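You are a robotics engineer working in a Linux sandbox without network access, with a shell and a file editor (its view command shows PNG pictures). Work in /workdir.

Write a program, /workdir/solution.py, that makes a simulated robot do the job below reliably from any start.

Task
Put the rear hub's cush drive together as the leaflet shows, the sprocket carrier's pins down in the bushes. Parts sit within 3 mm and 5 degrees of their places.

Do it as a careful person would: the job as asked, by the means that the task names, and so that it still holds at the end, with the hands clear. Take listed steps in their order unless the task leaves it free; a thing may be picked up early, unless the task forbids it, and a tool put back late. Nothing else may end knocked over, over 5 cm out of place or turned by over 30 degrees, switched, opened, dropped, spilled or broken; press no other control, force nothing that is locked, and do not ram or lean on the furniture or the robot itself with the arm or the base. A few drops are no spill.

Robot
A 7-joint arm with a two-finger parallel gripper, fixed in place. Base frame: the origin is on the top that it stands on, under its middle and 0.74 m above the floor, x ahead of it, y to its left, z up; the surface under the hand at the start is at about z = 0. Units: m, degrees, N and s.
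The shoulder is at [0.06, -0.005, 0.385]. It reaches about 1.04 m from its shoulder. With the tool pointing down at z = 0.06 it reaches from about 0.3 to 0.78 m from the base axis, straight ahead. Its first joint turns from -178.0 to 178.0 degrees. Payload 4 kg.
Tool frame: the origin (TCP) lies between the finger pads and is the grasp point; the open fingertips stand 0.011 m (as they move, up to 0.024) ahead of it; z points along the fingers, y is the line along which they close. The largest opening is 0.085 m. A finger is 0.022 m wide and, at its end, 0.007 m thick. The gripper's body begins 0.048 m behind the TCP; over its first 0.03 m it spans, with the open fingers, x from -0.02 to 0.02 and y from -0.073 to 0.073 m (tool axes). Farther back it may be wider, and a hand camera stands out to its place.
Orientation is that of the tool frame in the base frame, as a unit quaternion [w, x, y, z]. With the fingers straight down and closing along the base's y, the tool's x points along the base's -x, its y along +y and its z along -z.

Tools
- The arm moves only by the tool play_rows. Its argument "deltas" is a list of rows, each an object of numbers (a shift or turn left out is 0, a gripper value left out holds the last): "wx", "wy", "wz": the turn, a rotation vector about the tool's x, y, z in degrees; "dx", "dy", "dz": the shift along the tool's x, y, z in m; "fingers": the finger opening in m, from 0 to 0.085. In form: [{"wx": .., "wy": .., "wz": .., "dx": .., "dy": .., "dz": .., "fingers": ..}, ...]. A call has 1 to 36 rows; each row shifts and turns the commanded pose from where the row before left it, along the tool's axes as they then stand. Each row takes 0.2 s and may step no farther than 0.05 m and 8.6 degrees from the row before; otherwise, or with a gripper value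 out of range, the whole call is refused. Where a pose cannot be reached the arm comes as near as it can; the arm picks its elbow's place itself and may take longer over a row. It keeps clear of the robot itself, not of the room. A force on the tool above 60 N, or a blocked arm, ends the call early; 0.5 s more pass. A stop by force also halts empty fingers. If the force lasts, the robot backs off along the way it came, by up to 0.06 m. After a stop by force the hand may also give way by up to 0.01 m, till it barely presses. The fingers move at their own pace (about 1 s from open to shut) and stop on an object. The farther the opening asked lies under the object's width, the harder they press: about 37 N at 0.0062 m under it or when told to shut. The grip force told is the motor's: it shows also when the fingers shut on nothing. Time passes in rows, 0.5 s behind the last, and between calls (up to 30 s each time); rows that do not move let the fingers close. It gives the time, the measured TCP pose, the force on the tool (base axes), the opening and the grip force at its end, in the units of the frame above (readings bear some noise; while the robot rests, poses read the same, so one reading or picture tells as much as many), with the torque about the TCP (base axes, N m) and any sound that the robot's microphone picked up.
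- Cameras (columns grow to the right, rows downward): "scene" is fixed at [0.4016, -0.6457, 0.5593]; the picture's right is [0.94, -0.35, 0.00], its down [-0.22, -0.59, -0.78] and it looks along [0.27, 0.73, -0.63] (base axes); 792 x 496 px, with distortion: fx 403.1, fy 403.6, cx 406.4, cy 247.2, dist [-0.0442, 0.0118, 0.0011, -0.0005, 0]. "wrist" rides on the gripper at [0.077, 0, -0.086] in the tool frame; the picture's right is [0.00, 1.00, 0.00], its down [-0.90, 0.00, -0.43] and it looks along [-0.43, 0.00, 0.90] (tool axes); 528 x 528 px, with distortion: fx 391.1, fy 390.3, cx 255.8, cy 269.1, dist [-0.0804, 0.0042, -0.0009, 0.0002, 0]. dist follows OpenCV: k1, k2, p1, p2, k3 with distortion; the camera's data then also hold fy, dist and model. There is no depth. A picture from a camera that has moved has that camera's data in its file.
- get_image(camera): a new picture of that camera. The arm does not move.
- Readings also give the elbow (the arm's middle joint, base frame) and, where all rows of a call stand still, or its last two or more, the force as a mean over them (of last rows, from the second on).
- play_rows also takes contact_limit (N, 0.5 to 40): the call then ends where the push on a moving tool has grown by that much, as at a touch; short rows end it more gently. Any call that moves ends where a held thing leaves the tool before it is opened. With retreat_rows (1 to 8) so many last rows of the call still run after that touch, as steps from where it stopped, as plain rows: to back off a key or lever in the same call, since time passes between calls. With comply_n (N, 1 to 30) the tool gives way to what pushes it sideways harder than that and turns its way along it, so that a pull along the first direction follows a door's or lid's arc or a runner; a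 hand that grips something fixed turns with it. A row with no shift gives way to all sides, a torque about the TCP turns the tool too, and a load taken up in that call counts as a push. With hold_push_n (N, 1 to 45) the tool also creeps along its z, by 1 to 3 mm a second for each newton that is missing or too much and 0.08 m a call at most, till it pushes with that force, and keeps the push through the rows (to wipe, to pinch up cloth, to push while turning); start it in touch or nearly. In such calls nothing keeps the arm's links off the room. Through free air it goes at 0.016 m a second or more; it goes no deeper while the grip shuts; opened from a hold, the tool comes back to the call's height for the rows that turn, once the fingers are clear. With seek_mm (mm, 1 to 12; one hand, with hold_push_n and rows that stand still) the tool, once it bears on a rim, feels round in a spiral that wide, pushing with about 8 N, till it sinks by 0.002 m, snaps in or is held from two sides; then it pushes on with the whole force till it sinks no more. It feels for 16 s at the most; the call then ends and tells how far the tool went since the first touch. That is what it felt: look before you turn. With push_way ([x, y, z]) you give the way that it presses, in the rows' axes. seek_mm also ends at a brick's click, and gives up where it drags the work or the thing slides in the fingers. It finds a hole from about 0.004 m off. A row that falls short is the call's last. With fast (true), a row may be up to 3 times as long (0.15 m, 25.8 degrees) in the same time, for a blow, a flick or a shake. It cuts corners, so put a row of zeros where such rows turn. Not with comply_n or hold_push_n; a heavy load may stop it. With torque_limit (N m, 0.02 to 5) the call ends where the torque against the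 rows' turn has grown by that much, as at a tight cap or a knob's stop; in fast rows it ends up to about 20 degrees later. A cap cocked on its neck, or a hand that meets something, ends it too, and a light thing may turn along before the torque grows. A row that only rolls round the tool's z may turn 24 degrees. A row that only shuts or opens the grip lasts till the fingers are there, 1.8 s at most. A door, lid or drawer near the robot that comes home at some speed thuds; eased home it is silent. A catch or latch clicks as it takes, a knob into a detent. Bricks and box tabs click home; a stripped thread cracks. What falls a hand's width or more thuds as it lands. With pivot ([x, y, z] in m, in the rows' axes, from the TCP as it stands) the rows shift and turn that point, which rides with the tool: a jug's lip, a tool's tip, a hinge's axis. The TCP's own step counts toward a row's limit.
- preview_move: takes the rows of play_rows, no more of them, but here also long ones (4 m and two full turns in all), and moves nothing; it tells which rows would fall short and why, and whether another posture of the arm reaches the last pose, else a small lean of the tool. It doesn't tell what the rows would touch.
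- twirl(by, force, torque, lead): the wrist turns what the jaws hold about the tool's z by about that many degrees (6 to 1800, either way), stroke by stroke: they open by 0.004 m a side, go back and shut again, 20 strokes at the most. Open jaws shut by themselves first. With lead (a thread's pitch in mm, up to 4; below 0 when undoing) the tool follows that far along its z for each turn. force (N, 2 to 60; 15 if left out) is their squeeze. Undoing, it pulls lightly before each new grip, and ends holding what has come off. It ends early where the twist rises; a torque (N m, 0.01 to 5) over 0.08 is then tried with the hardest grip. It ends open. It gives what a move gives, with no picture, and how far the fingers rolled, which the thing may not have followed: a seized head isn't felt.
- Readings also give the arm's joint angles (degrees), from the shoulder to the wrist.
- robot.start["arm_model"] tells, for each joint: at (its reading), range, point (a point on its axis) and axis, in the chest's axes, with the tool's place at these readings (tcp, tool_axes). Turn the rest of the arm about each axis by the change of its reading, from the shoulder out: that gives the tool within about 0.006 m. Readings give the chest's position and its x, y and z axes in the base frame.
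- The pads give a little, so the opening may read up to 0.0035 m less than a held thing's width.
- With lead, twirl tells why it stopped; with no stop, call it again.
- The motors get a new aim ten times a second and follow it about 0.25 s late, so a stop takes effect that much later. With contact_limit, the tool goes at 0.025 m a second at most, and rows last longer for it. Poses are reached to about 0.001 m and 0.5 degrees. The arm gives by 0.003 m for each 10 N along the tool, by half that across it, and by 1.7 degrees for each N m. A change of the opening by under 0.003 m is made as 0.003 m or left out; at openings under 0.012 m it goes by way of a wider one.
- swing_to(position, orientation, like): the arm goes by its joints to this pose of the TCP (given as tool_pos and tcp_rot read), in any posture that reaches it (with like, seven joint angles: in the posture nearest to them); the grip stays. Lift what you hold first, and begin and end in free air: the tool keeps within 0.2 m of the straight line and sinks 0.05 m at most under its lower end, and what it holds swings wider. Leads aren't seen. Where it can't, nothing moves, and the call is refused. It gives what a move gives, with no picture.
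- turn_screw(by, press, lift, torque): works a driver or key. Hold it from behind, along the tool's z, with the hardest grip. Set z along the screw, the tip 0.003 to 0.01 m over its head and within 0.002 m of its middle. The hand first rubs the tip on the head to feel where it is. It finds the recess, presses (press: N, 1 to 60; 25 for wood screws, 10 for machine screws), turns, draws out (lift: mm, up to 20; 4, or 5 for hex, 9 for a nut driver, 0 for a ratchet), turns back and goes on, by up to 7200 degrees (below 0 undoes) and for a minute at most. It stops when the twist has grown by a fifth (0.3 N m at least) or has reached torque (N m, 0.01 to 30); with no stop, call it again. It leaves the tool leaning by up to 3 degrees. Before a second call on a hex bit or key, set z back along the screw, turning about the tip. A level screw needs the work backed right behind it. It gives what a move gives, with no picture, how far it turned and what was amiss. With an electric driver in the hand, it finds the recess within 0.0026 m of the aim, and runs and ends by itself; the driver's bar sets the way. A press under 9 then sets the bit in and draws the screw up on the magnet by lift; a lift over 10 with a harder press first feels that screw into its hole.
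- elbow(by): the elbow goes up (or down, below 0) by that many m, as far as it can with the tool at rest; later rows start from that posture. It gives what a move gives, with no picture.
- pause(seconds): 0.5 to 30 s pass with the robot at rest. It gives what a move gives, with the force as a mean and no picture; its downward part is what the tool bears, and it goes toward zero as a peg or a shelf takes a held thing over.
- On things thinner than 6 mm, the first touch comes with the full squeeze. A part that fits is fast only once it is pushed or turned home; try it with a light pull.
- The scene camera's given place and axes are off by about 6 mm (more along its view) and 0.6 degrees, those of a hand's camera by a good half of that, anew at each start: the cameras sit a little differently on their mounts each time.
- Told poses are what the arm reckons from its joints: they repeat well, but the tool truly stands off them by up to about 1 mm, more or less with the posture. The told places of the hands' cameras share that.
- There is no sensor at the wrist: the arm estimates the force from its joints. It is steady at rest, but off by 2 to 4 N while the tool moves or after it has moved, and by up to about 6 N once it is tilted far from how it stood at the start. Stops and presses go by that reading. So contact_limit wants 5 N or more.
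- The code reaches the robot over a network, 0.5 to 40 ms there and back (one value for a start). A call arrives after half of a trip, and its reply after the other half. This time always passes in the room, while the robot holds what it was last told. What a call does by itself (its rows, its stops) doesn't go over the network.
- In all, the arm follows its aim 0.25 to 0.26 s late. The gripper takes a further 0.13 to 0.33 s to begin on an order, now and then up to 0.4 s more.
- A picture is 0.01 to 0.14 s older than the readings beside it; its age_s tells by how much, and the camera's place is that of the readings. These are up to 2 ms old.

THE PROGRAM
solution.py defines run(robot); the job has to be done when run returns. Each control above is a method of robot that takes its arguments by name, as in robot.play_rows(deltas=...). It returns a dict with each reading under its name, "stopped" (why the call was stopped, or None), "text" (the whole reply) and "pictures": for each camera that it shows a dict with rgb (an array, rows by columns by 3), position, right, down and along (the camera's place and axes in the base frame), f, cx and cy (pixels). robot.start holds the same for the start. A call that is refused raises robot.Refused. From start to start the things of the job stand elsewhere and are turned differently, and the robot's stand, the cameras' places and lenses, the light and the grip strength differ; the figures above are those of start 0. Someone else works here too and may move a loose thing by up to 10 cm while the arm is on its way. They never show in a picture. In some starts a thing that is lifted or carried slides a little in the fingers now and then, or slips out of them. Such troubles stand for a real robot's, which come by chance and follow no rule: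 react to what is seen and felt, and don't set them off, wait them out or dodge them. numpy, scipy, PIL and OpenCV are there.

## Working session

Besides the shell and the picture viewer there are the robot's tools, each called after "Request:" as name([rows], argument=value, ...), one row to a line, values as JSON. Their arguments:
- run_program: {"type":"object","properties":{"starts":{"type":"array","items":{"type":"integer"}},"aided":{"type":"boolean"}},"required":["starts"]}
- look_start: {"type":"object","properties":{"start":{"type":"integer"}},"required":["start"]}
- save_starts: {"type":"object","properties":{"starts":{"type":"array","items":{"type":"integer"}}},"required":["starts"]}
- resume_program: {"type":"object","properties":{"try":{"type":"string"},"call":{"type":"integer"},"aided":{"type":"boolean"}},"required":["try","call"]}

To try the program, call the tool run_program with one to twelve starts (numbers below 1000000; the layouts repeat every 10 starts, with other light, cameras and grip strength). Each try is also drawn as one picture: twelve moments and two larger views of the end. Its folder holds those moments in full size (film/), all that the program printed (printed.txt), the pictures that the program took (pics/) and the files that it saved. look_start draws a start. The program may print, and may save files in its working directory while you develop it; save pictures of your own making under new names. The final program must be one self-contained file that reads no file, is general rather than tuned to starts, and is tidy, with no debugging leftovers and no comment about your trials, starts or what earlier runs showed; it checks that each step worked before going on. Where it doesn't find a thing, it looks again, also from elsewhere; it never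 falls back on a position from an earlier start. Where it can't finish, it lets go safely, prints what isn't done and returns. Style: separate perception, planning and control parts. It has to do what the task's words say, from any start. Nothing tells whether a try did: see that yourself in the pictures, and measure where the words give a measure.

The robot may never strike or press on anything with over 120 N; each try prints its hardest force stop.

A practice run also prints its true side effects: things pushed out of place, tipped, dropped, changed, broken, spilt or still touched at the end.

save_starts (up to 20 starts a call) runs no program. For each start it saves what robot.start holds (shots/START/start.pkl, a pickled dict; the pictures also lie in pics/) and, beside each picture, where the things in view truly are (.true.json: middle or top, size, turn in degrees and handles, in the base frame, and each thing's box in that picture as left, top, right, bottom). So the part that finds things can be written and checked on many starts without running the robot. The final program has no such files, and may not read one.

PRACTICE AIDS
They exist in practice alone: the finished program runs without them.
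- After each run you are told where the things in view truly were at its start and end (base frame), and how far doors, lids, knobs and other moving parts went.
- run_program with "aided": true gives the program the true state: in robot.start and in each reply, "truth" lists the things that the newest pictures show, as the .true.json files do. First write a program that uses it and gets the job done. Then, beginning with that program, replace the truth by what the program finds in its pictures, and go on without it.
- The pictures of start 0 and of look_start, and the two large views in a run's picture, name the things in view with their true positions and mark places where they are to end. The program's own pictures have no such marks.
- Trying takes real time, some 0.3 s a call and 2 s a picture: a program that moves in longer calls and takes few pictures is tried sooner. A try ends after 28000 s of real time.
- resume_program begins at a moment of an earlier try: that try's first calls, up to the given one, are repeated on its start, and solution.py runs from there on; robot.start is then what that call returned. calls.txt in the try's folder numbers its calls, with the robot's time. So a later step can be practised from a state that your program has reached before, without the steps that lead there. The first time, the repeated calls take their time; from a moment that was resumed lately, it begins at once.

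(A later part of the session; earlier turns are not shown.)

```bash
cd /workdir && wc -l src/*.py dev/*.py && cat build.sh && cat src/a_model.py
```

```text
   286 src/a_model.py
   625 src/b_perception.py
   367 src/c_planning.py
   438 src/d_control.py
    44 dev/base.py
    69 dev/dbg.py
    82 dev/geom.py
    31 dev/load.py
    40 dev/meas.py
     8 dev/sheet.py
    25 dev/stub.py
    40 dev/tplan.py
  2055 total
#!/bin/bash
cd /workdir
python3 - "$@" <<'PY'
import sys,glob
parts=[open(f).read().strip('\n') for f in sorted(glob.glob('src/*.py'))+sys.argv[1:]]
open('solution.py','w').write('\n\n\n'.join(parts)+'\n')
PY
python3 -c "import solution" && echo built
"""Assemble a rear hub's cush drive in the leaflet's order.

The brass tube goes into the hub's centre, five bushes into its pockets, the
sprocket carrier's pins into the bushes and the black spacer into the carrier.
Lengths are in metres and angles in degrees, in the robot's base frame.
"""
from contextlib import suppress
from dataclasses import dataclass, replace
from functools import lru_cache
from itertools import chain, product

import cv2
import numpy as np
from scipy.optimize import least_squares
from scipy.spatial.transform import Rotation


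# =============================================================================
# The kit and the hand
# =============================================================================

@dataclass(frozen=True)
class Kind:
    """A kind of part. Its own frame has z along the axis, with 0 at mid-height."""
    name: str
    radius: float       # where it is gripped
    length: float
    bore: float         # radius
    grip_depth: float = 0.0


TUBE = Kind("brass distance tube", 0.013, 0.038, 0.0084, 0.015)
BUSH = Kind("cush bush", 0.015, 0.030, 0.0064, 0.014)
SPACER = Kind("black axle spacer", 0.0155, 0.036, 0.0088, 0.014)
CARRIER = Kind("sprocket carrier", 0.025, 0.050, 0.0158, 0.013)
HUB = Kind("rear wheel hub", 0.0717, 0.032, 0.0141)
SMALL_KINDS = (TUBE, BUSH, SPACER)

CHAMFER = 0.001
BOARD_SIZE = np.array([0.58, 0.29])
BOARD_TOP = 0.012
HUB_TOP = BOARD_TOP + HUB.length
HUB_FLANGE = 0.084          # radius
POCKET_CIRCLE = 0.0473      # radius; the carrier's pins share it
POCKET_DEPTH = 0.020
PIN_LENGTH = 0.018
SPACER_DEPTH = 0.024        # of its seat in the carrier's boss
SPROCKET_RADIUS = 0.079
SPROCKET_FACE = 0.008       # height in the carrier's frame
LEAFLET_WIDTH, LEAFLET_HEIGHT, LEAFLET_RUN, LEAFLET_DEPTH = 0.422, 0.265, 0.155, 0.2

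FULL_OPENING = 0.085
PAD_HALF_WIDTH = 0.011
UP = np.array([0.0, 0.0, 1.0])


def unit(v):
    return v / np.maximum(np.linalg.norm(v, axis=-1, keepdims=True), 1e-12)


def turn(axes, angles):
    return Rotation.from_euler(axes, angles, degrees=True).as_matrix()


def wrap(angle, period=360.0):
    return (angle + period / 2) % period - period / 2


def ramp(value, zero, one):
    return np.clip((value - zero) / (one - zero), 0.0, 1.0)


def spokes(count, phase=0.0):
    """Unit vectors spread evenly round the z axis."""
    a = np.radians(phase + np.arange(count) * 360.0 / count)
    return np.stack([np.cos(a), np.sin(a), np.zeros(count)], axis=1)


def frame_along(axis):
    """A frame whose z is this axis and whose y is level."""
    y = unit(np.cross(UP, axis)) if abs(axis[2]) < 0.99999 else np.array([0.0, 1.0, 0.0])
    return np.column_stack([np.cross(y, axis), y, axis])


@dataclass(eq=False)
class Body:
    """A part and its pose. On the hub and the carrier, x points at a pocket or a pin."""
    kind: Kind
    pos: np.ndarray
    rot: np.ndarray
    mark: float = 1.0       # how well the last picture bore it out

    @property
    def axis(self):
        return self.rot[:, 2]

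    @property
    def tilt(self):
        return np.degrees(np.arccos(min(abs(self.axis[2]), 1.0)))

    @property
    def yaw(self):
        return np.degrees(np.arctan2(self.rot[1, 0], self.rot[0, 0]))

    @property
    def half_height(self):
        tilt = np.radians(self.tilt)
        return self.kind.radius * np.sin(tilt) + self.kind.length / 2 * np.cos(tilt)

    def to_world(self, points):
        return np.asarray(points) @ self.rot.T + self.pos

    def out_of(self, origin, axes):
        """This body, given in a frame, as seen from outside that frame."""
        return Body(self.kind, origin + axes @ self.pos, axes @ self.rot)

    def into(self, origin, axes):
        return Body(self.kind, (self.pos - origin) @ axes, axes.T @ self.rot)

    def drums(self):
        """Coaxial cylinders (radius, low end, high end) that enclose the body."""
        half = self.kind.length / 2
        if self.kind is CARRIER:
            return [(CARRIER.radius, 0.0, half), (SPROCKET_RADIUS, PIN_LENGTH - half, SPROCKET_FACE + 0.002),
                    (POCKET_CIRCLE + 0.008, -half, 0.0)]
        if self.kind is HUB:
            return [(HUB.radius, -half, half), (HUB_FLANGE, -half, 0.008 - half)]
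        return [(self.kind.radius, -half, half)]

    def outline_points(self):
        return self.to_world(np.vstack([radius * spokes(int(12 + 250 * radius)) + z * UP
                                        for radius, low, high in self.drums() for z in (low, high)]))

    def distance(self, points):
        offset = points - self.pos
        along = offset @ self.axis
        across = np.sqrt(np.maximum(np.einsum("...i,...i", offset, offset) - along ** 2, 0.0))
        return np.min([corner_distance(across - radius, np.abs(along - (low + high) / 2) - (high - low) / 2)
                       for radius, low, high in self.drums()], axis=0)


def corner_distance(*gaps):
    """Signed distance from a solid, given the signed gaps to its faces along square axes."""
    outside = np.sqrt(sum(np.maximum(gap, 0.0) ** 2 for gap in gaps))
    return outside + np.minimum(np.max(gaps, axis=0), 0.0)


@dataclass(eq=False)
class Footprint:
    """A place and a direction on the bench."""
    xy: np.ndarray
    yaw: float

    def local(self, points):
        return (points - np.append(self.xy, 0.0)) @ turn("z", self.yaw)

    def to_world(self, points):
        return np.asarray(points) @ turn("z", self.yaw).T + np.append(self.xy, 0.0)


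class Board(Footprint):
    """The board under the hub: its middle, with x along its length."""

    def margin(self, points):
        """How far inside the outline points lie, seen from above."""
        return -corner_distance(*np.moveaxis(np.abs(self.local(points)[..., :2]) - BOARD_SIZE / 2, -1, 0))

    def distance(self, points):
        return corner_distance(-self.margin(points), points[..., 2] - BOARD_TOP)


class Leaflet(Footprint):
    """The leaflet on its stand: the middle of its foot, with x the way that it leans."""

    def distance(self, points):
        x, y, z = np.moveaxis(self.local(points), -1, 0)
        face = (z * LEAFLET_RUN - x * LEAFLET_HEIGHT) / np.hypot(LEAFLET_RUN, LEAFLET_HEIGHT)
        return np.max([face, np.abs(y) - LEAFLET_WIDTH / 2, z - LEAFLET_HEIGHT], axis=0)


class StandPlate:
    """The plate at the arm's foot, which juts out over the bench."""
    MIDDLE, HALF_SIZE = np.array([-0.0125, 0.0375, 0.0775]), np.array([0.1475, 0.1725, 0.0225])

    def distance(self, points):
        return corner_distance(*np.moveaxis(np.abs(points - self.MIDDLE) - self.HALF_SIZE, -1, 0))


@dataclass(eq=False)
class Seat:
    """Where a part is to end, and the height at which it begins to go in."""
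    target: Body
    mouth: float

    def holds(self, part):
        """Whether a part is at the target, as closely as one picture can tell."""
        offset = part.pos - self.target.pos
        return (np.hypot(*offset[:2]) < 0.004 and abs(offset[2]) < 0.004 and part.tilt < 4
                and (part.kind is not CARRIER or abs(wrap(part.yaw - self.target.yaw, 72)) < 5))


def seats_of(hub):
    """The seats, in the leaflet's order."""
    def seat(kind, xy, foot, mouth):
        return Seat(Body(kind, np.append(xy, foot + kind.length / 2), turn("z", hub.yaw)), mouth)

    floor = HUB_TOP - POCKET_DEPTH
    bush_top = floor + BUSH.length
    boss_top = bush_top - PIN_LENGTH + CARRIER.length
    return [seat(TUBE, hub.pos[:2], floor, HUB_TOP),
            *[seat(BUSH, p[:2], floor, HUB_TOP) for p in hub.to_world(POCKET_CIRCLE * spokes(5))],
            seat(CARRIER, hub.pos[:2], bush_top - PIN_LENGTH, bush_top),
            seat(SPACER, hub.pos[:2], boss_top - SPACER_DEPTH, boss_top)]


class Scene:
    """What is known to stand on the bench."""

    def __init__(self):
        self.hub = self.board = self.leaflet = None
        self.loose = []
        self.filled = set()     # indices into the seats
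        self.misgrips = []      # tool poses at which a grasp has failed

    @property
    def seats(self):
        return seats_of(self.hub)

    def fitted(self):
        return [seat.target for index, seat in enumerate(self.seats) if index in self.filled] if self.hub else []

    def bodies(self, without=None):
        return [body for body in [self.hub, *self.fitted(), *self.loose] if body is not None and body is not without]

    def large_bodies(self):
        return [body for body in self.bodies() if body.kind not in SMALL_KINDS]

    def fixtures(self):
        return [thing for thing in (StandPlate(), self.board, self.leaflet) if thing]

    def solids(self, without=None):
        return self.fixtures() + self.bodies(without)

    def wanted(self):
        """The kind of part for each empty seat."""
        return [seat.target.kind for index, seat in enumerate(self.seats) if index not in self.filled]

    def next_seat(self):
        return min(set(range(len(self.seats))) - self.filled)

    def exposed(self, filled):
        """Those of some filled seats that the carrier does not cover."""
        return {index for index in filled if self.seats[index].target.kind in (CARRIER, SPACER)} or filled

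    def recognise(self, part):
        """The loose part that is this one measured anew, or None."""
        alike = [other for other in self.loose if other.kind is part.kind and abs(other.axis @ part.axis) > 0.9]
        return next((other for other in alike if np.linalg.norm(other.pos - part.pos) < 0.02), None)

    def missing(self):
        """The kinds of which fewer parts are known than there are empty seats."""
        wanted, known = self.wanted(), [part.kind for part in self.loose]
        return {kind for kind in wanted if known.count(kind) < wanted.count(kind)}


def fingertip_reach(opening):
    """How far the fingertips stand ahead of the TCP."""
    return float(np.interp(opening, [0.03, 0.05, 0.07, FULL_OPENING], [0.0238, 0.0211, 0.0162, 0.011]))


def finger_boxes(opening):
    """Boxes (x range, y range, z range) round both fingers, from the tips back, in the tool frame."""
    inner, tip = opening / 2, fingertip_reach(opening)
    finger = [((-PAD_HALF_WIDTH, PAD_HALF_WIDTH), (inner, inner + 0.008), (tip - 0.02, tip)),
              ((-PAD_HALF_WIDTH, PAD_HALF_WIDTH), (inner, inner + 0.014), (tip - 0.04, tip - 0.02)),
              ((-0.014, 0.014), (inner, inner + 0.028), (tip - 0.062, tip - 0.04)),
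              ((-0.02, 0.02), (0.0, 0.066 + 0.2 * inner), (-0.1, tip - 0.062))]
    return [(x, (side * y[0], side * y[1]), z) for x, y, z in finger for side in (1, -1)]


HAND_BOXES = [((-0.038, 0.038), (-0.038, 0.038), (-0.14, -0.07)),       # gripper body
              ((-0.058, -0.03), (-0.02, 0.02), (-0.14, -0.095)),        # its connector
              ((0.04, 0.1), (-0.014, 0.014), (-0.114, -0.08)),          # hand camera
              ((0.03, 0.08), (-0.048, 0.048), (-0.18, -0.14)),          # vision module
              ((-0.045, 0.045), (-0.045, 0.045), (-0.35, -0.14))]       # wrist
CAMERA_IN_TOOL = np.array([0.077, 0.0, -0.086])
```

```bash
cd /workdir && sed -n 1,520p src/b_perception.py
```

```text
# =============================================================================
# Perception
#
# Things are found by colour, then measured by fitting the edges of their
# models to the pictures of the hand camera.
# =============================================================================

# A picture's channels are the logarithms of brightness, red over green and green over blue.
# An edge's contrast tells how they change on crossing it outward.
BRIGHTER, REDDER, YELLOWER, ANY = np.array([[1.0, 0, 0], [0, 1.0, 0], [0, 0, 1.0], [0, 0, 0]])


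class Picture:
    """A picture of the hand camera. The mount is a shared correction of the camera's told place."""

    def __init__(self, data, mount, hand):
        self.mount, self.hand = mount, hand
        left, _, right = np.linalg.svd(np.array([data["right"], data["down"], data["along"]], float).T)
        self.told = np.array(data["position"], float), left @ right
        self.focal = np.array([data["f"], data.get("fy", data["f"])], float)
        self.centre = np.array([data["cx"], data["cy"]], float)
        self.distortion = np.array(data.get("dist", np.zeros(5)), float)
        rgb = cv2.GaussianBlur(data["rgb"].astype(np.float32), (0, 0), 0.7)
        red, green, blue = np.moveaxis(np.log(rgb + 16), -1, 0)
        self.channels = np.dstack([np.log(rgb.mean(axis=2) + 16), red - green, green - blue])
        self.size = np.array(rgb.shape[1::-1])
        self.fingers = np.zeros(rgb.shape[:2], np.uint8)
        for box in finger_boxes(hand[2]):
            corners = self.project(hand[0] + np.array(list(product(*box))) @ hand[1].T)
            cv2.fillConvexPoly(self.fingers, cv2.convexHull(np.round(corners).astype(np.int32)), 1)
        self.fingers = cv2.dilate(self.fingers, np.ones((5, 5), np.uint8))

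    @property
    def position(self):
        return self.told[0] + self.told[1] @ self.mount[:3]

    @property
    def axes(self):
        return self.told[1] @ Rotation.from_rotvec(self.mount[3:]).as_matrix()

    def project(self, points):
        seen = (points - self.position) @ self.axes
        x, y = np.moveaxis(np.clip(seen[..., :2] / np.maximum(seen[..., 2:], 1e-3), -1.3, 1.3), -1, 0)
        k1, k2, p1, p2, k3 = self.distortion
        r2 = x * x + y * y
        gain = 1 + r2 * (k1 + r2 * (k2 + r2 * k3))
        return self.centre + self.focal * np.stack([x * gain + 2 * p1 * x * y + p2 * (r2 + 2 * x * x),
                                                    y * gain + 2 * p2 * x * y + p1 * (r2 + 2 * y * y)], axis=-1)

    def onto(self, pixel, height):
        """The point at a height that a pixel shows."""
        flat = cv2.undistortPoints(np.reshape((pixel - self.centre) / self.focal, (1, 1, 2)), np.eye(3), self.distortion)
        ray = self.axes @ np.append(flat, 1.0)
        return self.position + ray * (height - self.position[2]) / min(ray[2], -1e-3)

    def scale(self, point):
        """Pixels to the metre at a point."""
        return self.focal[0] / max((point - self.position) @ self.axes[:, 2], 0.02)

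    def shows(self, pixels):
        """Which pixels lie within the picture and off the fingers."""
        x, y = np.moveaxis(np.clip(np.round(pixels), 0, self.size - 1).astype(int), -1, 0)
        return (np.minimum(pixels, self.size - 1 - pixels).min(axis=-1) > 3) & (self.fingers[y, x] == 0)

    def sees(self, points, blockers):
        """Which points are in plain view."""
        rays = points + np.geomspace(0.003, 0.1, 14)[:, None, None] * unit(self.position - points)
        seen = self.shows(self.project(points))
        for blocker in blockers:
            seen &= blocker.distance(rays).min(axis=0) > -0.0005
        return seen

    def in_the_way(self, things, body):
        """Those of the things that might hide some of a body."""
        size = np.linalg.norm(body.outline_points() - body.pos, axis=1).max()
        line = np.linspace(body.pos, self.position, 30)
        return [thing for thing in things if thing is not None and thing is not body and thing.distance(line).min() < size]

    def sample(self, pixels, image=None):
        image = self.channels if image is None else image
        grid = pixels.astype(np.float32).reshape(-1, pixels.shape[-2], 2)
        values = [cv2.remap(image, part, None, cv2.INTER_LINEAR, borderMode=cv2.BORDER_REPLICATE)
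                  for part in np.array_split(grid, len(grid) // 30000 + 1)]
        return np.concatenate(values).reshape(pixels.shape[:-1] + image.shape[2:])


# --- edge models --------------------------------------------------------------

def circle(radius, height, contrast, centre=(0.0, 0.0), count=32, far_rise=0.0):
    """Edge points round a circle in a body's frame.

    A row holds the point, the tangent, the outward direction, the contrast, and how
    much higher the edge shows where it is on the side away from the eye.
    """
    out = spokes(count)
    return np.hstack([[*centre[:2], height] + radius * out, np.cross(UP, out), out, np.tile([*contrast, far_rise], (count, 1))])


def bolt_head(angle):
    """Edge points on the six flats of a bolt on the sprocket."""
    flats = circle(0.005, SPROCKET_FACE, YELLOWER, count=6, far_rise=0.005)
    edges = np.repeat(flats, 3, axis=0)
    edges[:, :3] += np.tile([-0.0017, 0.0, 0.0017], 6)[:, None] * edges[:, 3:6]
    edges[:, :9] = (edges[:, :9].reshape(-1, 3) @ turn("z", angle + 30).T).reshape(-1, 9)
    edges[:, :3] += 0.054 * spokes(1, angle)
    return edges


@lru_cache(maxsize=None)
def face_edges(kind):
    """The edges on a part's top face."""
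    top = kind.length / 2
    if kind is HUB:
        edges = [circle(0.0227, top, -REDDER), circle(0.0174, top, REDDER),
                 circle(0.0668, top, BRIGHTER, count=60), circle(HUB.radius, top, -BRIGHTER, count=60)]
        for pocket in POCKET_CIRCLE * spokes(5):
            edges += [circle(0.0165, top, BRIGHTER, pocket, 24), circle(0.0202, top, -BRIGHTER, pocket, 24)]
    elif kind is CARRIER:
        edges = [circle(kind.bore, top, BRIGHTER, far_rise=-0.0005), circle(0.0498, SPROCKET_FACE, YELLOWER, count=60, far_rise=-0.0047)]
        edges += [circle(0.0034, SPROCKET_FACE, YELLOWER + BRIGHTER / 2, hole, 8) for hole in 0.0654 * spokes(15)]
        edges += [bolt_head(angle) for angle in range(36, 360, 72)]
    elif kind is BUSH:
        edges = [circle(0.01355, top, BRIGHTER, count=36), circle(0.0083, top, -BRIGHTER, count=20),
                 circle(kind.bore, top, BRIGHTER, count=12)]
    else:
        edges = [circle(kind.bore, top, ANY, count=20)]
    return np.vstack(edges)


def cylinder_edges(kind, eye):
    """The edges of a small part for an eye at or above its mid-height, in its own frame."""
    contrast, blur = {TUBE: (-YELLOWER, 0.0003), BUSH: (ANY, 0.0), SPACER: (BRIGHTER, 0.00015)}[kind]
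    radius, half, away = kind.radius - blur, kind.length / 2 - CHAMFER, max(np.hypot(*eye[:2]), 1e-6)
    face_on = (eye[2] - half) / np.hypot(away, eye[2] - half)
    edges = [face_edges(kind)] if face_on > 0.3 else []
    for end in (1, -1):
        rim = circle(radius, end * half, contrast)
        side_seen = rim[:, 6:9] @ eye > radius
        rim[side_seen, 6:9] = end * UP
        rim[~side_seen, 6:9] += UP
        if end < 0 or kind is not BUSH or face_on <= 0.3:
            edges.append(rim[side_seen != (end * eye[2] > half)])
    if away > radius:
        for side in (1, -1):
            out = spokes(1, np.degrees(np.arctan2(eye[1], eye[0]) + side * np.arccos(radius / away)))[0]
            count = int(11 * np.sqrt(1 - face_on ** 2))
            edges += [np.r_[radius * out + z * UP, UP, out, contrast, 0.0] for z in np.linspace(-half, half, count + 2)[1:-1]]
    return np.vstack(edges)


def facing(body, eye):
    """A small part's frame with z towards the end that is nearer to an eye."""
    return body.rot if (eye - body.pos) @ body.axis >= 0 else body.rot * [1, -1, -1]


def edges_of(body, eye):
    """The edges that a body shows to an eye, in the base frame."""
    if body.kind in SMALL_KINDS:
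        rot = facing(body, eye)
        edges = cylinder_edges(body.kind, (eye - body.pos) @ rot)
    else:
        rot, edges = body.rot, face_edges(body.kind).copy()
        edges[:, 2] += edges[:, 12] * (np.sum(((eye - body.pos) @ rot - edges[:, :3]) * edges[:, 6:9], axis=1) < 0)
    return np.hstack([body.pos + edges[:, :3] @ rot.T, edges[:, 3:6] @ rot.T, edges[:, 6:9] @ rot.T, edges[:, 9:12]])


def skin_of(body, eye):
    """Points on a small part's visible side and on its visible face."""
    kind, rot = body.kind, facing(body, eye)
    eye = (eye - body.pos) @ rot
    out = spokes(5 * 12, np.degrees(np.arctan2(eye[1], eye[0])))[[-8, -4, 0, 4, 8]]
    side = np.vstack([kind.radius * out + z * kind.length * UP for z in (-0.25, 0.0, 0.25)])
    face = (kind.radius + kind.bore) / 2 * spokes(12) + kind.length / 2 * UP
    face_on = unit(eye - kind.length / 2 * UP)[2]
    return body.pos + side[:15 * (face_on < 0.96)] @ rot.T, body.pos + face[:12 * (face_on > 0.3)] @ rot.T


def trace(picture, edges):
    """Where edges fall in a picture, and their outward normals there."""
    pixels, along, outward = (picture.project(edges[:, :3] + 1e-4 * step) for step in (0, edges[:, 3:6], edges[:, 6:9]))
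    normals = unit((along - pixels)[:, ::-1] * [1, -1])
    return pixels, normals * np.where(np.sum((outward - pixels) * normals, axis=1) < 0, -1, 1)[:, None]


def clarity_of(strength):
    """How sure an edge of some strength is, from 0 to 1."""
    return np.maximum(strength - 0.03, 0) / (np.abs(strength) + 0.1)


def nearby_edges(picture, pixels, normals, contrast, reach):
    """For each edge point, how far along its normal the picture shows that edge, and how clearly."""
    def size(change):
        return np.where(contrast.any(axis=1), np.sum(change * contrast, axis=-1), np.linalg.norm(change * [1, 2, 2], axis=-1))

    offsets = np.arange(-np.ceil(2 * reach) - 3, np.ceil(2 * reach) + 4) / 2
    left, right = (picture.sample(pixels + offsets[:, None, None] * normals + normals[:, ::-1] * side) for side in ([1, -1], [-1, 1]))
    profile, offsets = (left + right) / 2, offsets[3:-3, None]
    strength = size(profile[4:] - profile[:-4])
    before, here, after = strength[:-2], strength[1:-1], strength[2:]
    clarity = np.where((here >= before) & (here > after), clarity_of(here - 1.5 * np.abs(size(left - right)[3:-3])), 0)
    places = offsets + np.clip(0.25 * (before - after) / np.minimum(before - 2 * here + after, -1e-6), -0.5, 0.5)
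    best = np.argmax(clarity * (1 - 0.4 * (offsets / reach) ** 2), axis=0), np.arange(len(pixels))
    return places[best], clarity[best]


def leeway(shift, lift, tip, spin):
    """A prior from the expected errors: level and vertical shift, and turn about level and vertical axes."""
    return np.diag(1 / np.array([shift, shift, lift, *np.radians([tip, tip, spin])]) ** 2)


def fit(body, picture, blockers, reach, prior, round_only=False):
    """The body moved onto its edges, which are sought within a reach that shrinks from the given one.

    The prior weighs shifts along, and turns about, the base axes.
    """
    drift, blockers = np.zeros(6), picture.in_the_way(blockers, body)
    for reach in np.geomspace(max(reach * picture.scale(body.pos), 2.5), 1.5, 5):
        edges = edges_of(body, picture.position)
        if round_only:
            edges = edges[np.abs(np.sum((edges[:, :3] - body.pos) * edges[:, 3:6], axis=1)) < 1e-6]
        points, (pixels, normals) = edges[:, :3], trace(picture, edges)
        misses, clarity = nearby_edges(picture, pixels, normals, edges[:, 9:], reach)
        clarity *= picture.sees(points, blockers) / max(reach / 2, 1.0) ** 2
        slopes = np.sum((picture.project(points + 1e-5 * np.eye(3)[:, None]) - pixels) * normals, axis=-1).T * 1e5
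        jacobian, step = np.hstack([slopes, np.cross(points - body.pos, slopes)]), np.zeros(6)
        for spread in (reach, reach / 2, reach / 3):
            weights = clarity / (1 + ((misses - jacobian @ step) / spread) ** 2)
            step = np.linalg.solve((jacobian.T * weights) @ jacobian + prior, jacobian.T @ (weights * misses) - prior @ drift)
        body = Body(body.kind, body.pos + step[:3], Rotation.from_rotvec(step[3:]).as_matrix() @ body.rot)
        drift += step
    return body


def support(body, picture, blockers):
    """A body's edges, which of them are in view, and how well the picture bears out each, from 0 to 1."""
    edges = edges_of(body, picture.position)
    misses, clarity = nearby_edges(picture, *trace(picture, edges), edges[:, 9:], 2.0)
    seen = picture.sees(edges[:, :3], picture.in_the_way(blockers, body))
    return edges, seen, seen * clarity * np.exp(-0.5 * (misses / (0.6 + 0.0002 * picture.scale(body.pos))) ** 2)


def share_in_view(body, picture, blockers):
    return support(body, picture, blockers)[1].mean()


def agreement(body, picture, blockers=()):
    """The mean support of a body's edges. It takes half of them in view for a full mark."""
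    _, seen, marks = support(body, picture, blockers)
    return marks.sum() / max(seen.sum(), len(seen) / 2)


def fit_spun(body, picture, blockers, reach, prior):
    """Fit a hub or a carrier whose turn about its axis is not known yet."""
    body = fit(body, picture, blockers, reach, prior, round_only=True)
    spun = [Body(body.kind, body.pos, body.rot @ turn("z", spin)) for spin in range(0, 72, 2)]
    return fit(max(spun, key=lambda option: agreement(option, picture)), picture, blockers, 0.002, prior)


# --- the bench ----------------------------------------------------------------

def rings_in(picture, likeness, height, inner, outer):
    """The middles of level rings of some colour at a height, best first."""
    cell = inner / 8
    steps = np.arange(-0.5, 0.5, cell)
    points = np.stack([*np.meshgrid(steps, steps), np.zeros((len(steps),) * 2)], axis=-1) + picture.onto(picture.centre, height)
    pixels = picture.project(points)
    view = (picture.shows(pixels) * picture.sample(pixels, likeness.astype(np.float32))).astype(np.float32)
    radius = cell * np.hypot(*np.meshgrid(*[np.arange(-int(1.5 * outer / cell), int(1.5 * outer / cell) + 1)] * 2))
    ring = (radius > inner) & (radius < outer)
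    rest = (radius < 0.85 * inner) | ((radius > 1.15 * outer) & (radius < 1.5 * outer))
    response = cv2.filter2D(view, -1, (ring / ring.sum() - rest / rest.sum()).astype(np.float32))
    peaks = (response == cv2.dilate(response, np.ones(ring.shape, np.uint8))) & (response > 0.25)
    return points[peaks][np.argsort(-response[peaks])][:4]


def find_hub(picture):
    """The hub, found by the red seal round its centre, or None."""
    _, red, yellow = np.moveaxis(picture.channels, -1, 0)
    for centre in rings_in(picture, ramp(red - np.maximum(yellow, 0), 0.1, 0.4), HUB_TOP, 0.0174, 0.0227):
        guess = Body(HUB, centre - HUB.length / 2 * UP, np.eye(3))
        hub = fit_spun(guess, picture, [], 0.004, leeway(0.005, 0.005, 0.01, 5))
        if agreement(hub, picture) > 0.27:
            return hub
    return None


def calibrate(pictures, hub):
    """Correct the pictures' shared camera mount so that they agree on the hub. Gives that hub, or None."""
    mount, marks = pictures[0].mount, HUB.length / 2 * UP + 0.05 * spokes(5)
    sightings = []
    for picture in pictures:
        seen = find_hub(picture)
        if seen and np.linalg.norm(seen.pos - hub.pos) < 0.04:
            seen.rot = turn("z", hub.yaw + wrap(seen.yaw - hub.yaw, 72))
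            sightings.append((picture, picture.project(seen.to_world(marks))))
    if len(sightings) < 4:
        return None

    def hub_at(x, y, yaw):
        return Body(HUB, np.array([x, y, HUB_TOP - HUB.length / 2]), turn("z", yaw))

    def misses(values):
        mount[:] = values[3:]
        points = hub_at(*values[:3]).to_world(marks)
        return np.concatenate([(picture.project(points) - pixels).ravel() for picture, pixels in sightings]
                              + [mount / np.repeat([0.004, 0.008], 3)])

    best = least_squares(misses, [*hub.pos[:2], hub.yaw, *mount], x_scale="jac").x
    if np.abs(misses(best)).max() < 4:
        return hub_at(*best[:3])
    mount[:] = 0.0
    return None


def best_place(pictures, likeness, corners, places, band):
    """Among places [x, y, yaw], that of a flat sheet whose rim is more alike inside than outside; and by how much."""
    corners = np.array(corners, float)
    rim, inward = [], []
    for a, b, c in zip(corners, np.roll(corners, -1, axis=0), np.roll(corners, -2, axis=0)):
        rim += list(np.linspace(a, b, int(np.linalg.norm(b - a) / 0.035) + 2)[1:-1])
        inward += [unit(c - b)] * (len(rim) - len(inward))
    pairs = np.array(rim) + band * np.array([1, -1])[:, None, None] * np.array(inward)
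    images = [likeness(*np.moveaxis(picture.channels, -1, 0)).astype(np.float32) for picture in pictures]
    scores = []
    for some in np.array_split(places, len(places) // 4000 + 1):
        points = np.einsum("nij,smj->snmi", turn("z", some[:, 2]), pairs) + (some * [1, 1, 0])[:, None]
        gain = count = 0
        for picture, image in zip(pictures, images):
            pixels = picture.project(points)
            seen, (inside, outside) = picture.shows(pixels).all(axis=0), picture.sample(pixels, image)
            gain, count = gain + np.sum(seen * (inside - outside), axis=1), count + seen.sum(axis=1)
        scores.append(gain / (count + 0.2 * len(rim)))
    scores = np.concatenate(scores)
    return places[np.argmax(scores)], scores.max()


def settle_place(pictures, likeness, corners, places):
    """The best of some coarsely spaced places, refined; None if the sheet does not show."""
    place, score = best_place(pictures, likeness, corners, places, 0.009)
    for step in (0.003, 0.001):
        around = np.array(list(product(range(-4, 5), repeat=3))) * [step, step, 150 * step]
        place, score = best_place(pictures, likeness, corners, place + around, 1.5 * step + 0.001)
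    return place if score > 0.25 else None


def places_round(centre, yaws, ahead, aside):
    return np.array([[*(centre[:2] + rot[:2, :2] @ offset), yaw]
                     for yaw, rot in zip(yaws, turn("z", yaws)) for offset in product(ahead, aside)])


def find_board(pictures, hub):
    """The board, by the colour that it has round the hub, or None."""
    colour = np.median([picture.sample(picture.project(hub.pos * [1, 1, 0] + BOARD_TOP * UP + 0.105 * spokes(40))[None])[0]
                        for picture in pictures], axis=(0, 1))

    def likeness(bright, red, yellow):
        return ramp(np.hypot(red - colour[1], yellow - colour[2]), 0.25, 0.08) * ramp(bright - colour[0], -1.1, -0.7)

    corners = [[x * BOARD_SIZE[0] / 2, y * BOARD_SIZE[1] / 2, BOARD_TOP] for x, y in ((1, 1), (-1, 1), (-1, -1), (1, -1))]
    offsets = np.arange(-0.06, 0.061, 0.01)
    place = settle_place(pictures, likeness, corners, places_round(hub.pos, np.arange(0.0, 180, 2.5), offsets, offsets))
    return None if place is None else Board(place[:2], place[2])


def find_leaflet(pictures, board):
    """The leaflet that faces one of the board's sides, by its white margin, or None."""
    def likeness(bright, red, yellow):
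        return ramp(bright - np.median(bright), -0.15, 0.3) * ramp(np.hypot(red, yellow), 0.25, 0.12)

    half = LEAFLET_WIDTH / 2
    corners = [[0, -half, 0], [0, half, 0], [LEAFLET_RUN, half, LEAFLET_HEIGHT], [LEAFLET_RUN, -half, LEAFLET_HEIGHT]]
    places = [places_round(board.xy, board.yaw + 90 * side + np.arange(-8.0, 8.1, 2), BOARD_SIZE[side % 2] / 2
                           + np.arange(0.01, 0.15, 0.008), np.arange(-0.15, 0.151, 0.012)) for side in range(4)]
    place = settle_place(pictures, likeness, corners, np.vstack(places))
    return None if place is None else Leaflet(place[:2], place[2])


# --- the loose parts ------------------------------------------------------------

def colour_match(part, picture, blockers):
    """How well a small part's colours show where it is supposed to be, from 0 to 1."""
    def colour(points):
        pixels = picture.project(points[picture.sees(points, picture.in_the_way(blockers, part))])
        return np.median(picture.sample(pixels), axis=0) if len(pixels) > 2 else None

    side, face = map(colour, skin_of(part, picture.position))
    ring = picture.project(part.pos) + 0.035 * picture.scale(part.pos) * spokes(24)[:, :2]
    shown = [seen for seen in (side, face) if seen is not None]
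    if not shown or not picture.shows(ring).any():
        return 0.0
    around = np.median(picture.sample(ring[picture.shows(ring)])[:, 0])
    brass = max(min(ramp(yellow - red, 0.08, 0.18), ramp(yellow + 0.5 * max(bright - 5.1, 0), 0.22, 0.36))
                for bright, red, yellow in shown)
    if part.kind is TUBE:
        return brass
    if part.kind is SPACER:
        dark = ramp(around - face[0], 0.1, 0.35) if side is None else ramp(around - side[0], 0.5, 0.85)
        return dark * ramp(shown[0][2], 0.22, 0.14)
    if face is None:
        return ramp(around - side[0], 0.9, 0.6) * ramp(side[2], 0.24, 0.14)
    return (1 - brass) * ramp(around - face[0], 0.2, 0.5)


def edge_maps(patch):
    """How clearly a patch shows an edge, for 3 sorts of contrast and 16 outward directions."""
    dx, dy = (cv2.Sobel(patch, cv2.CV_32F, *order, scale=0.25) for order in ((1, 0), (0, 1)))
    change = np.array([c * dx + s * dy for c, s, _ in spokes(16).astype(np.float32)])
    strength = np.stack([change[..., 0], np.linalg.norm(change, axis=-1), change[..., 2]])
    clarity = clarity_of(strength - 0.8 * np.abs(np.roll(strength, 4, axis=1)))
    return np.array([[cv2.dilate(one, cv2.getStructuringElement(cv2.MORPH_CROSS, (3, 3))) for one in sort] for sort in clarity])


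def rough_matches(picture, spot, kinds, attitudes):
    """Slide the outlines of small parts round a spot. Yields the best as (part, pixel): upright, and in another attitude."""
    half, slide = 40, 16
    middle, zoom = picture.project(spot), 650 / picture.scale(spot)
    grid = middle + np.stack(np.meshgrid(*[np.arange(-half - 0.25, half + 0.5, 0.5)] * 2), axis=-1) / zoom
    patch = cv2.resize(picture.sample(grid), None, fx=0.5, fy=0.5, interpolation=cv2.INTER_AREA)
    maps = edge_maps(patch) * picture.shows(grid[::2, ::2])
    if np.sum(maps[1, :, 12:-12, 12:-12].max(axis=0) > 0.45) < 100:
        return
    windows = np.lib.stride_tricks.sliding_window_view(maps, (2 * slide + 1,) * 2, axis=(2, 3))
    for kind in kinds:
        if kind is TUBE and np.sum(patch[..., 2] - patch[..., 1] > 0.18) < 40:
            continue
        matches = []
        for rot in attitudes:
            part = Body(kind, spot, rot)
            edges = edges_of(part, picture.position)
            pixels, normals = trace(picture, edges)
            x, y = np.clip(np.round((pixels - middle) * zoom).astype(int) + half - slide, 0, 2 * (half - slide)).T
            contrast = edges[:, 9:]
            sort = np.where(contrast.any(axis=1), np.abs(contrast).argmax(axis=1), 1)
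            direction = np.round(np.arctan2(*normals.T[::-1]) * 8 / np.pi).astype(int) + 8 * (contrast.sum(axis=1) < 0)
            _, score, _, best = cv2.minMaxLoc(windows[sort, direction % 16, y, x].mean(axis=0))
            matches.append((score, part, middle + (np.array(best) - slide) / zoom))
        lying = max(matches[1:], key=lambda match: match[0])
        yield from (match[1:] for match in (matches[0], lying) if match[0] > 0.36)


def rests_flat(part):
    """Whether a part stands or lies level on the board or the bench."""
    foot = part.pos[2] - part.half_height
    return min(abs(foot), abs(foot - BOARD_TOP)) < 0.002 and abs(wrap(part.tilt, 90)) < 1


def resting_prior(part):
    return leeway(0.005, 1e-5, 0.01, 10) if rests_flat(part) else leeway(0.005, 0.005, 8, 8)


def spots_in_view(picture, scene, height, farthest):
    """Points at a height over the board and the bench round it, each with its distance from the hub or the carrier."""
    steps = [np.arange(-side / 2 - 0.26, side / 2 + 0.27, 0.04) for side in BOARD_SIZE]
    spots = scene.board.to_world(list(product(*steps, [height])))
    spots = spots[(np.linalg.norm(spots - picture.position, axis=1) < farthest) & picture.sees(spots, scene.fixtures())]
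    return zip(spots, np.min([np.linalg.norm(spots[:, :2] - body.pos[:2], axis=1) for body in scene.large_bodies()], axis=0))


def placements(part, pixel, picture, scene):
    """A part that shows at a pixel, as it could rest on the board, on the bench or across the board's edge."""
    for floor in (BOARD_TOP, 0.0):
        guess = replace(part, pos=picture.onto(pixel, floor + part.half_height))
        margin = scene.board.margin(guess.pos)
        if any(thing.distance(guess.pos) < 0.006 for thing in [scene.hub, *scene.fixtures()]):
            continue
        if margin > -0.004 if floor else margin < -0.006:
            yield guess, resting_prior(guess)
        if floor and -0.016 < margin < 0.004:
            yield guess, leeway(0.005, 0.005, 15, 15)


def find_small_parts(picture, scene):
    """Candidates for the small parts on the board and the bench."""
    kinds = [kind for kind in SMALL_KINDS if kind in scene.wanted()]
    attitudes = [np.eye(3)] + [frame_along(axis) for axis in spokes(24)[:12]]
    for spot, distance in spots_in_view(picture, scene, 0.022, 0.6):
        for part, pixel in rough_matches(picture, spot, kinds, attitudes) if distance > 0.07 else ():
            for guess, prior in placements(part, pixel, picture, scene):
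                yield fit(guess, picture, scene.large_bodies(), 0.003, prior)


def find_fallen_parts(picture, scene):
    """Candidates for the missing small parts on top of the hub or the carrier, in any attitude."""
    kinds = [kind for kind in SMALL_KINDS if kind in scene.missing()]
    attitudes = [np.eye(3)] + [frame_along(axis) for axis in spokes(24)[:12]]
    attitudes += [frame_along(unit(axis + rise * UP)) for axis in spokes(12) for rise in (0.6, 1.7)]
    behind = [support(fit(body, picture, [], 0.002, resting_prior(body)), picture, []) for body in scene.large_bodies()]
    points, marks = np.vstack([edges[:, :3] for edges, _, _ in behind]), np.concatenate([marks for _, _, marks in behind])
    for spot, distance in spots_in_view(picture, scene, 0.06, 0.3):
        for part, pixel in rough_matches(picture, spot, kinds, attitudes) if kinds and distance < 0.11 else ():
            for height in (0.042, 0.06, 0.085):
                seen = fit(replace(part, pos=picture.onto(pixel, height)), picture, [], 0.003, leeway(0.01, 0.01, 15, 15))
                hidden = picture.sees(points, []) & ~picture.sees(points, [seen])
                if (0.025 < seen.pos[2] < 0.12 and np.sum(marks[hidden] > 0.3) <= 0.25 * hidden.sum()
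                        and all(body.distance(seen.pos) > 0.006 for body in scene.fitted())):
                    yield seen


def find_carrier(picture, scene):
    """Candidates for the carrier, found by its yellow sprocket."""
    _, red, yellow = np.moveaxis(picture.channels, -1, 0)
    leaning = [np.eye(3)] + [Rotation.from_rotvec(15 * axis, degrees=True).as_matrix() for axis in spokes(6)]
    for centre in rings_in(picture, ramp(yellow - red, 0.12, 0.25), 0.05, 0.05, 0.075):
        line = np.linspace(centre, picture.position, 30)
        if scene.board.margin(centre) < -0.2 or any(thing.distance(line).min() < 0 for thing in scene.fixtures()):
            continue
        for rot, height in product(leaning, (0.044, 0.07)):
            guess = Body(CARRIER, picture.onto(picture.project(centre), height) - SPROCKET_FACE * rot[:, 2], rot)
            carrier = fit_spun(guess, picture, [], 0.008, leeway(0.01, 0.01, 5, 5))
            yield on_its_pins(carrier, picture, scene)
            if agreement(carrier, picture) > 0.42:
                return


def on_its_pins(carrier, picture, scene):
    """A carrier that is about level just over the board, fitted again at the height that it must have."""
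    height = BOARD_TOP + CARRIER.length / 2 + 0.04 * np.radians(carrier.tilt)
    if carrier.tilt > 4 or abs(carrier.pos[2] - height) > 0.012 or scene.board.margin(carrier.pos) < 0:
        return carrier
    top = picture.onto(picture.project(carrier.pos + SPROCKET_FACE * carrier.axis), height + SPROCKET_FACE)
```

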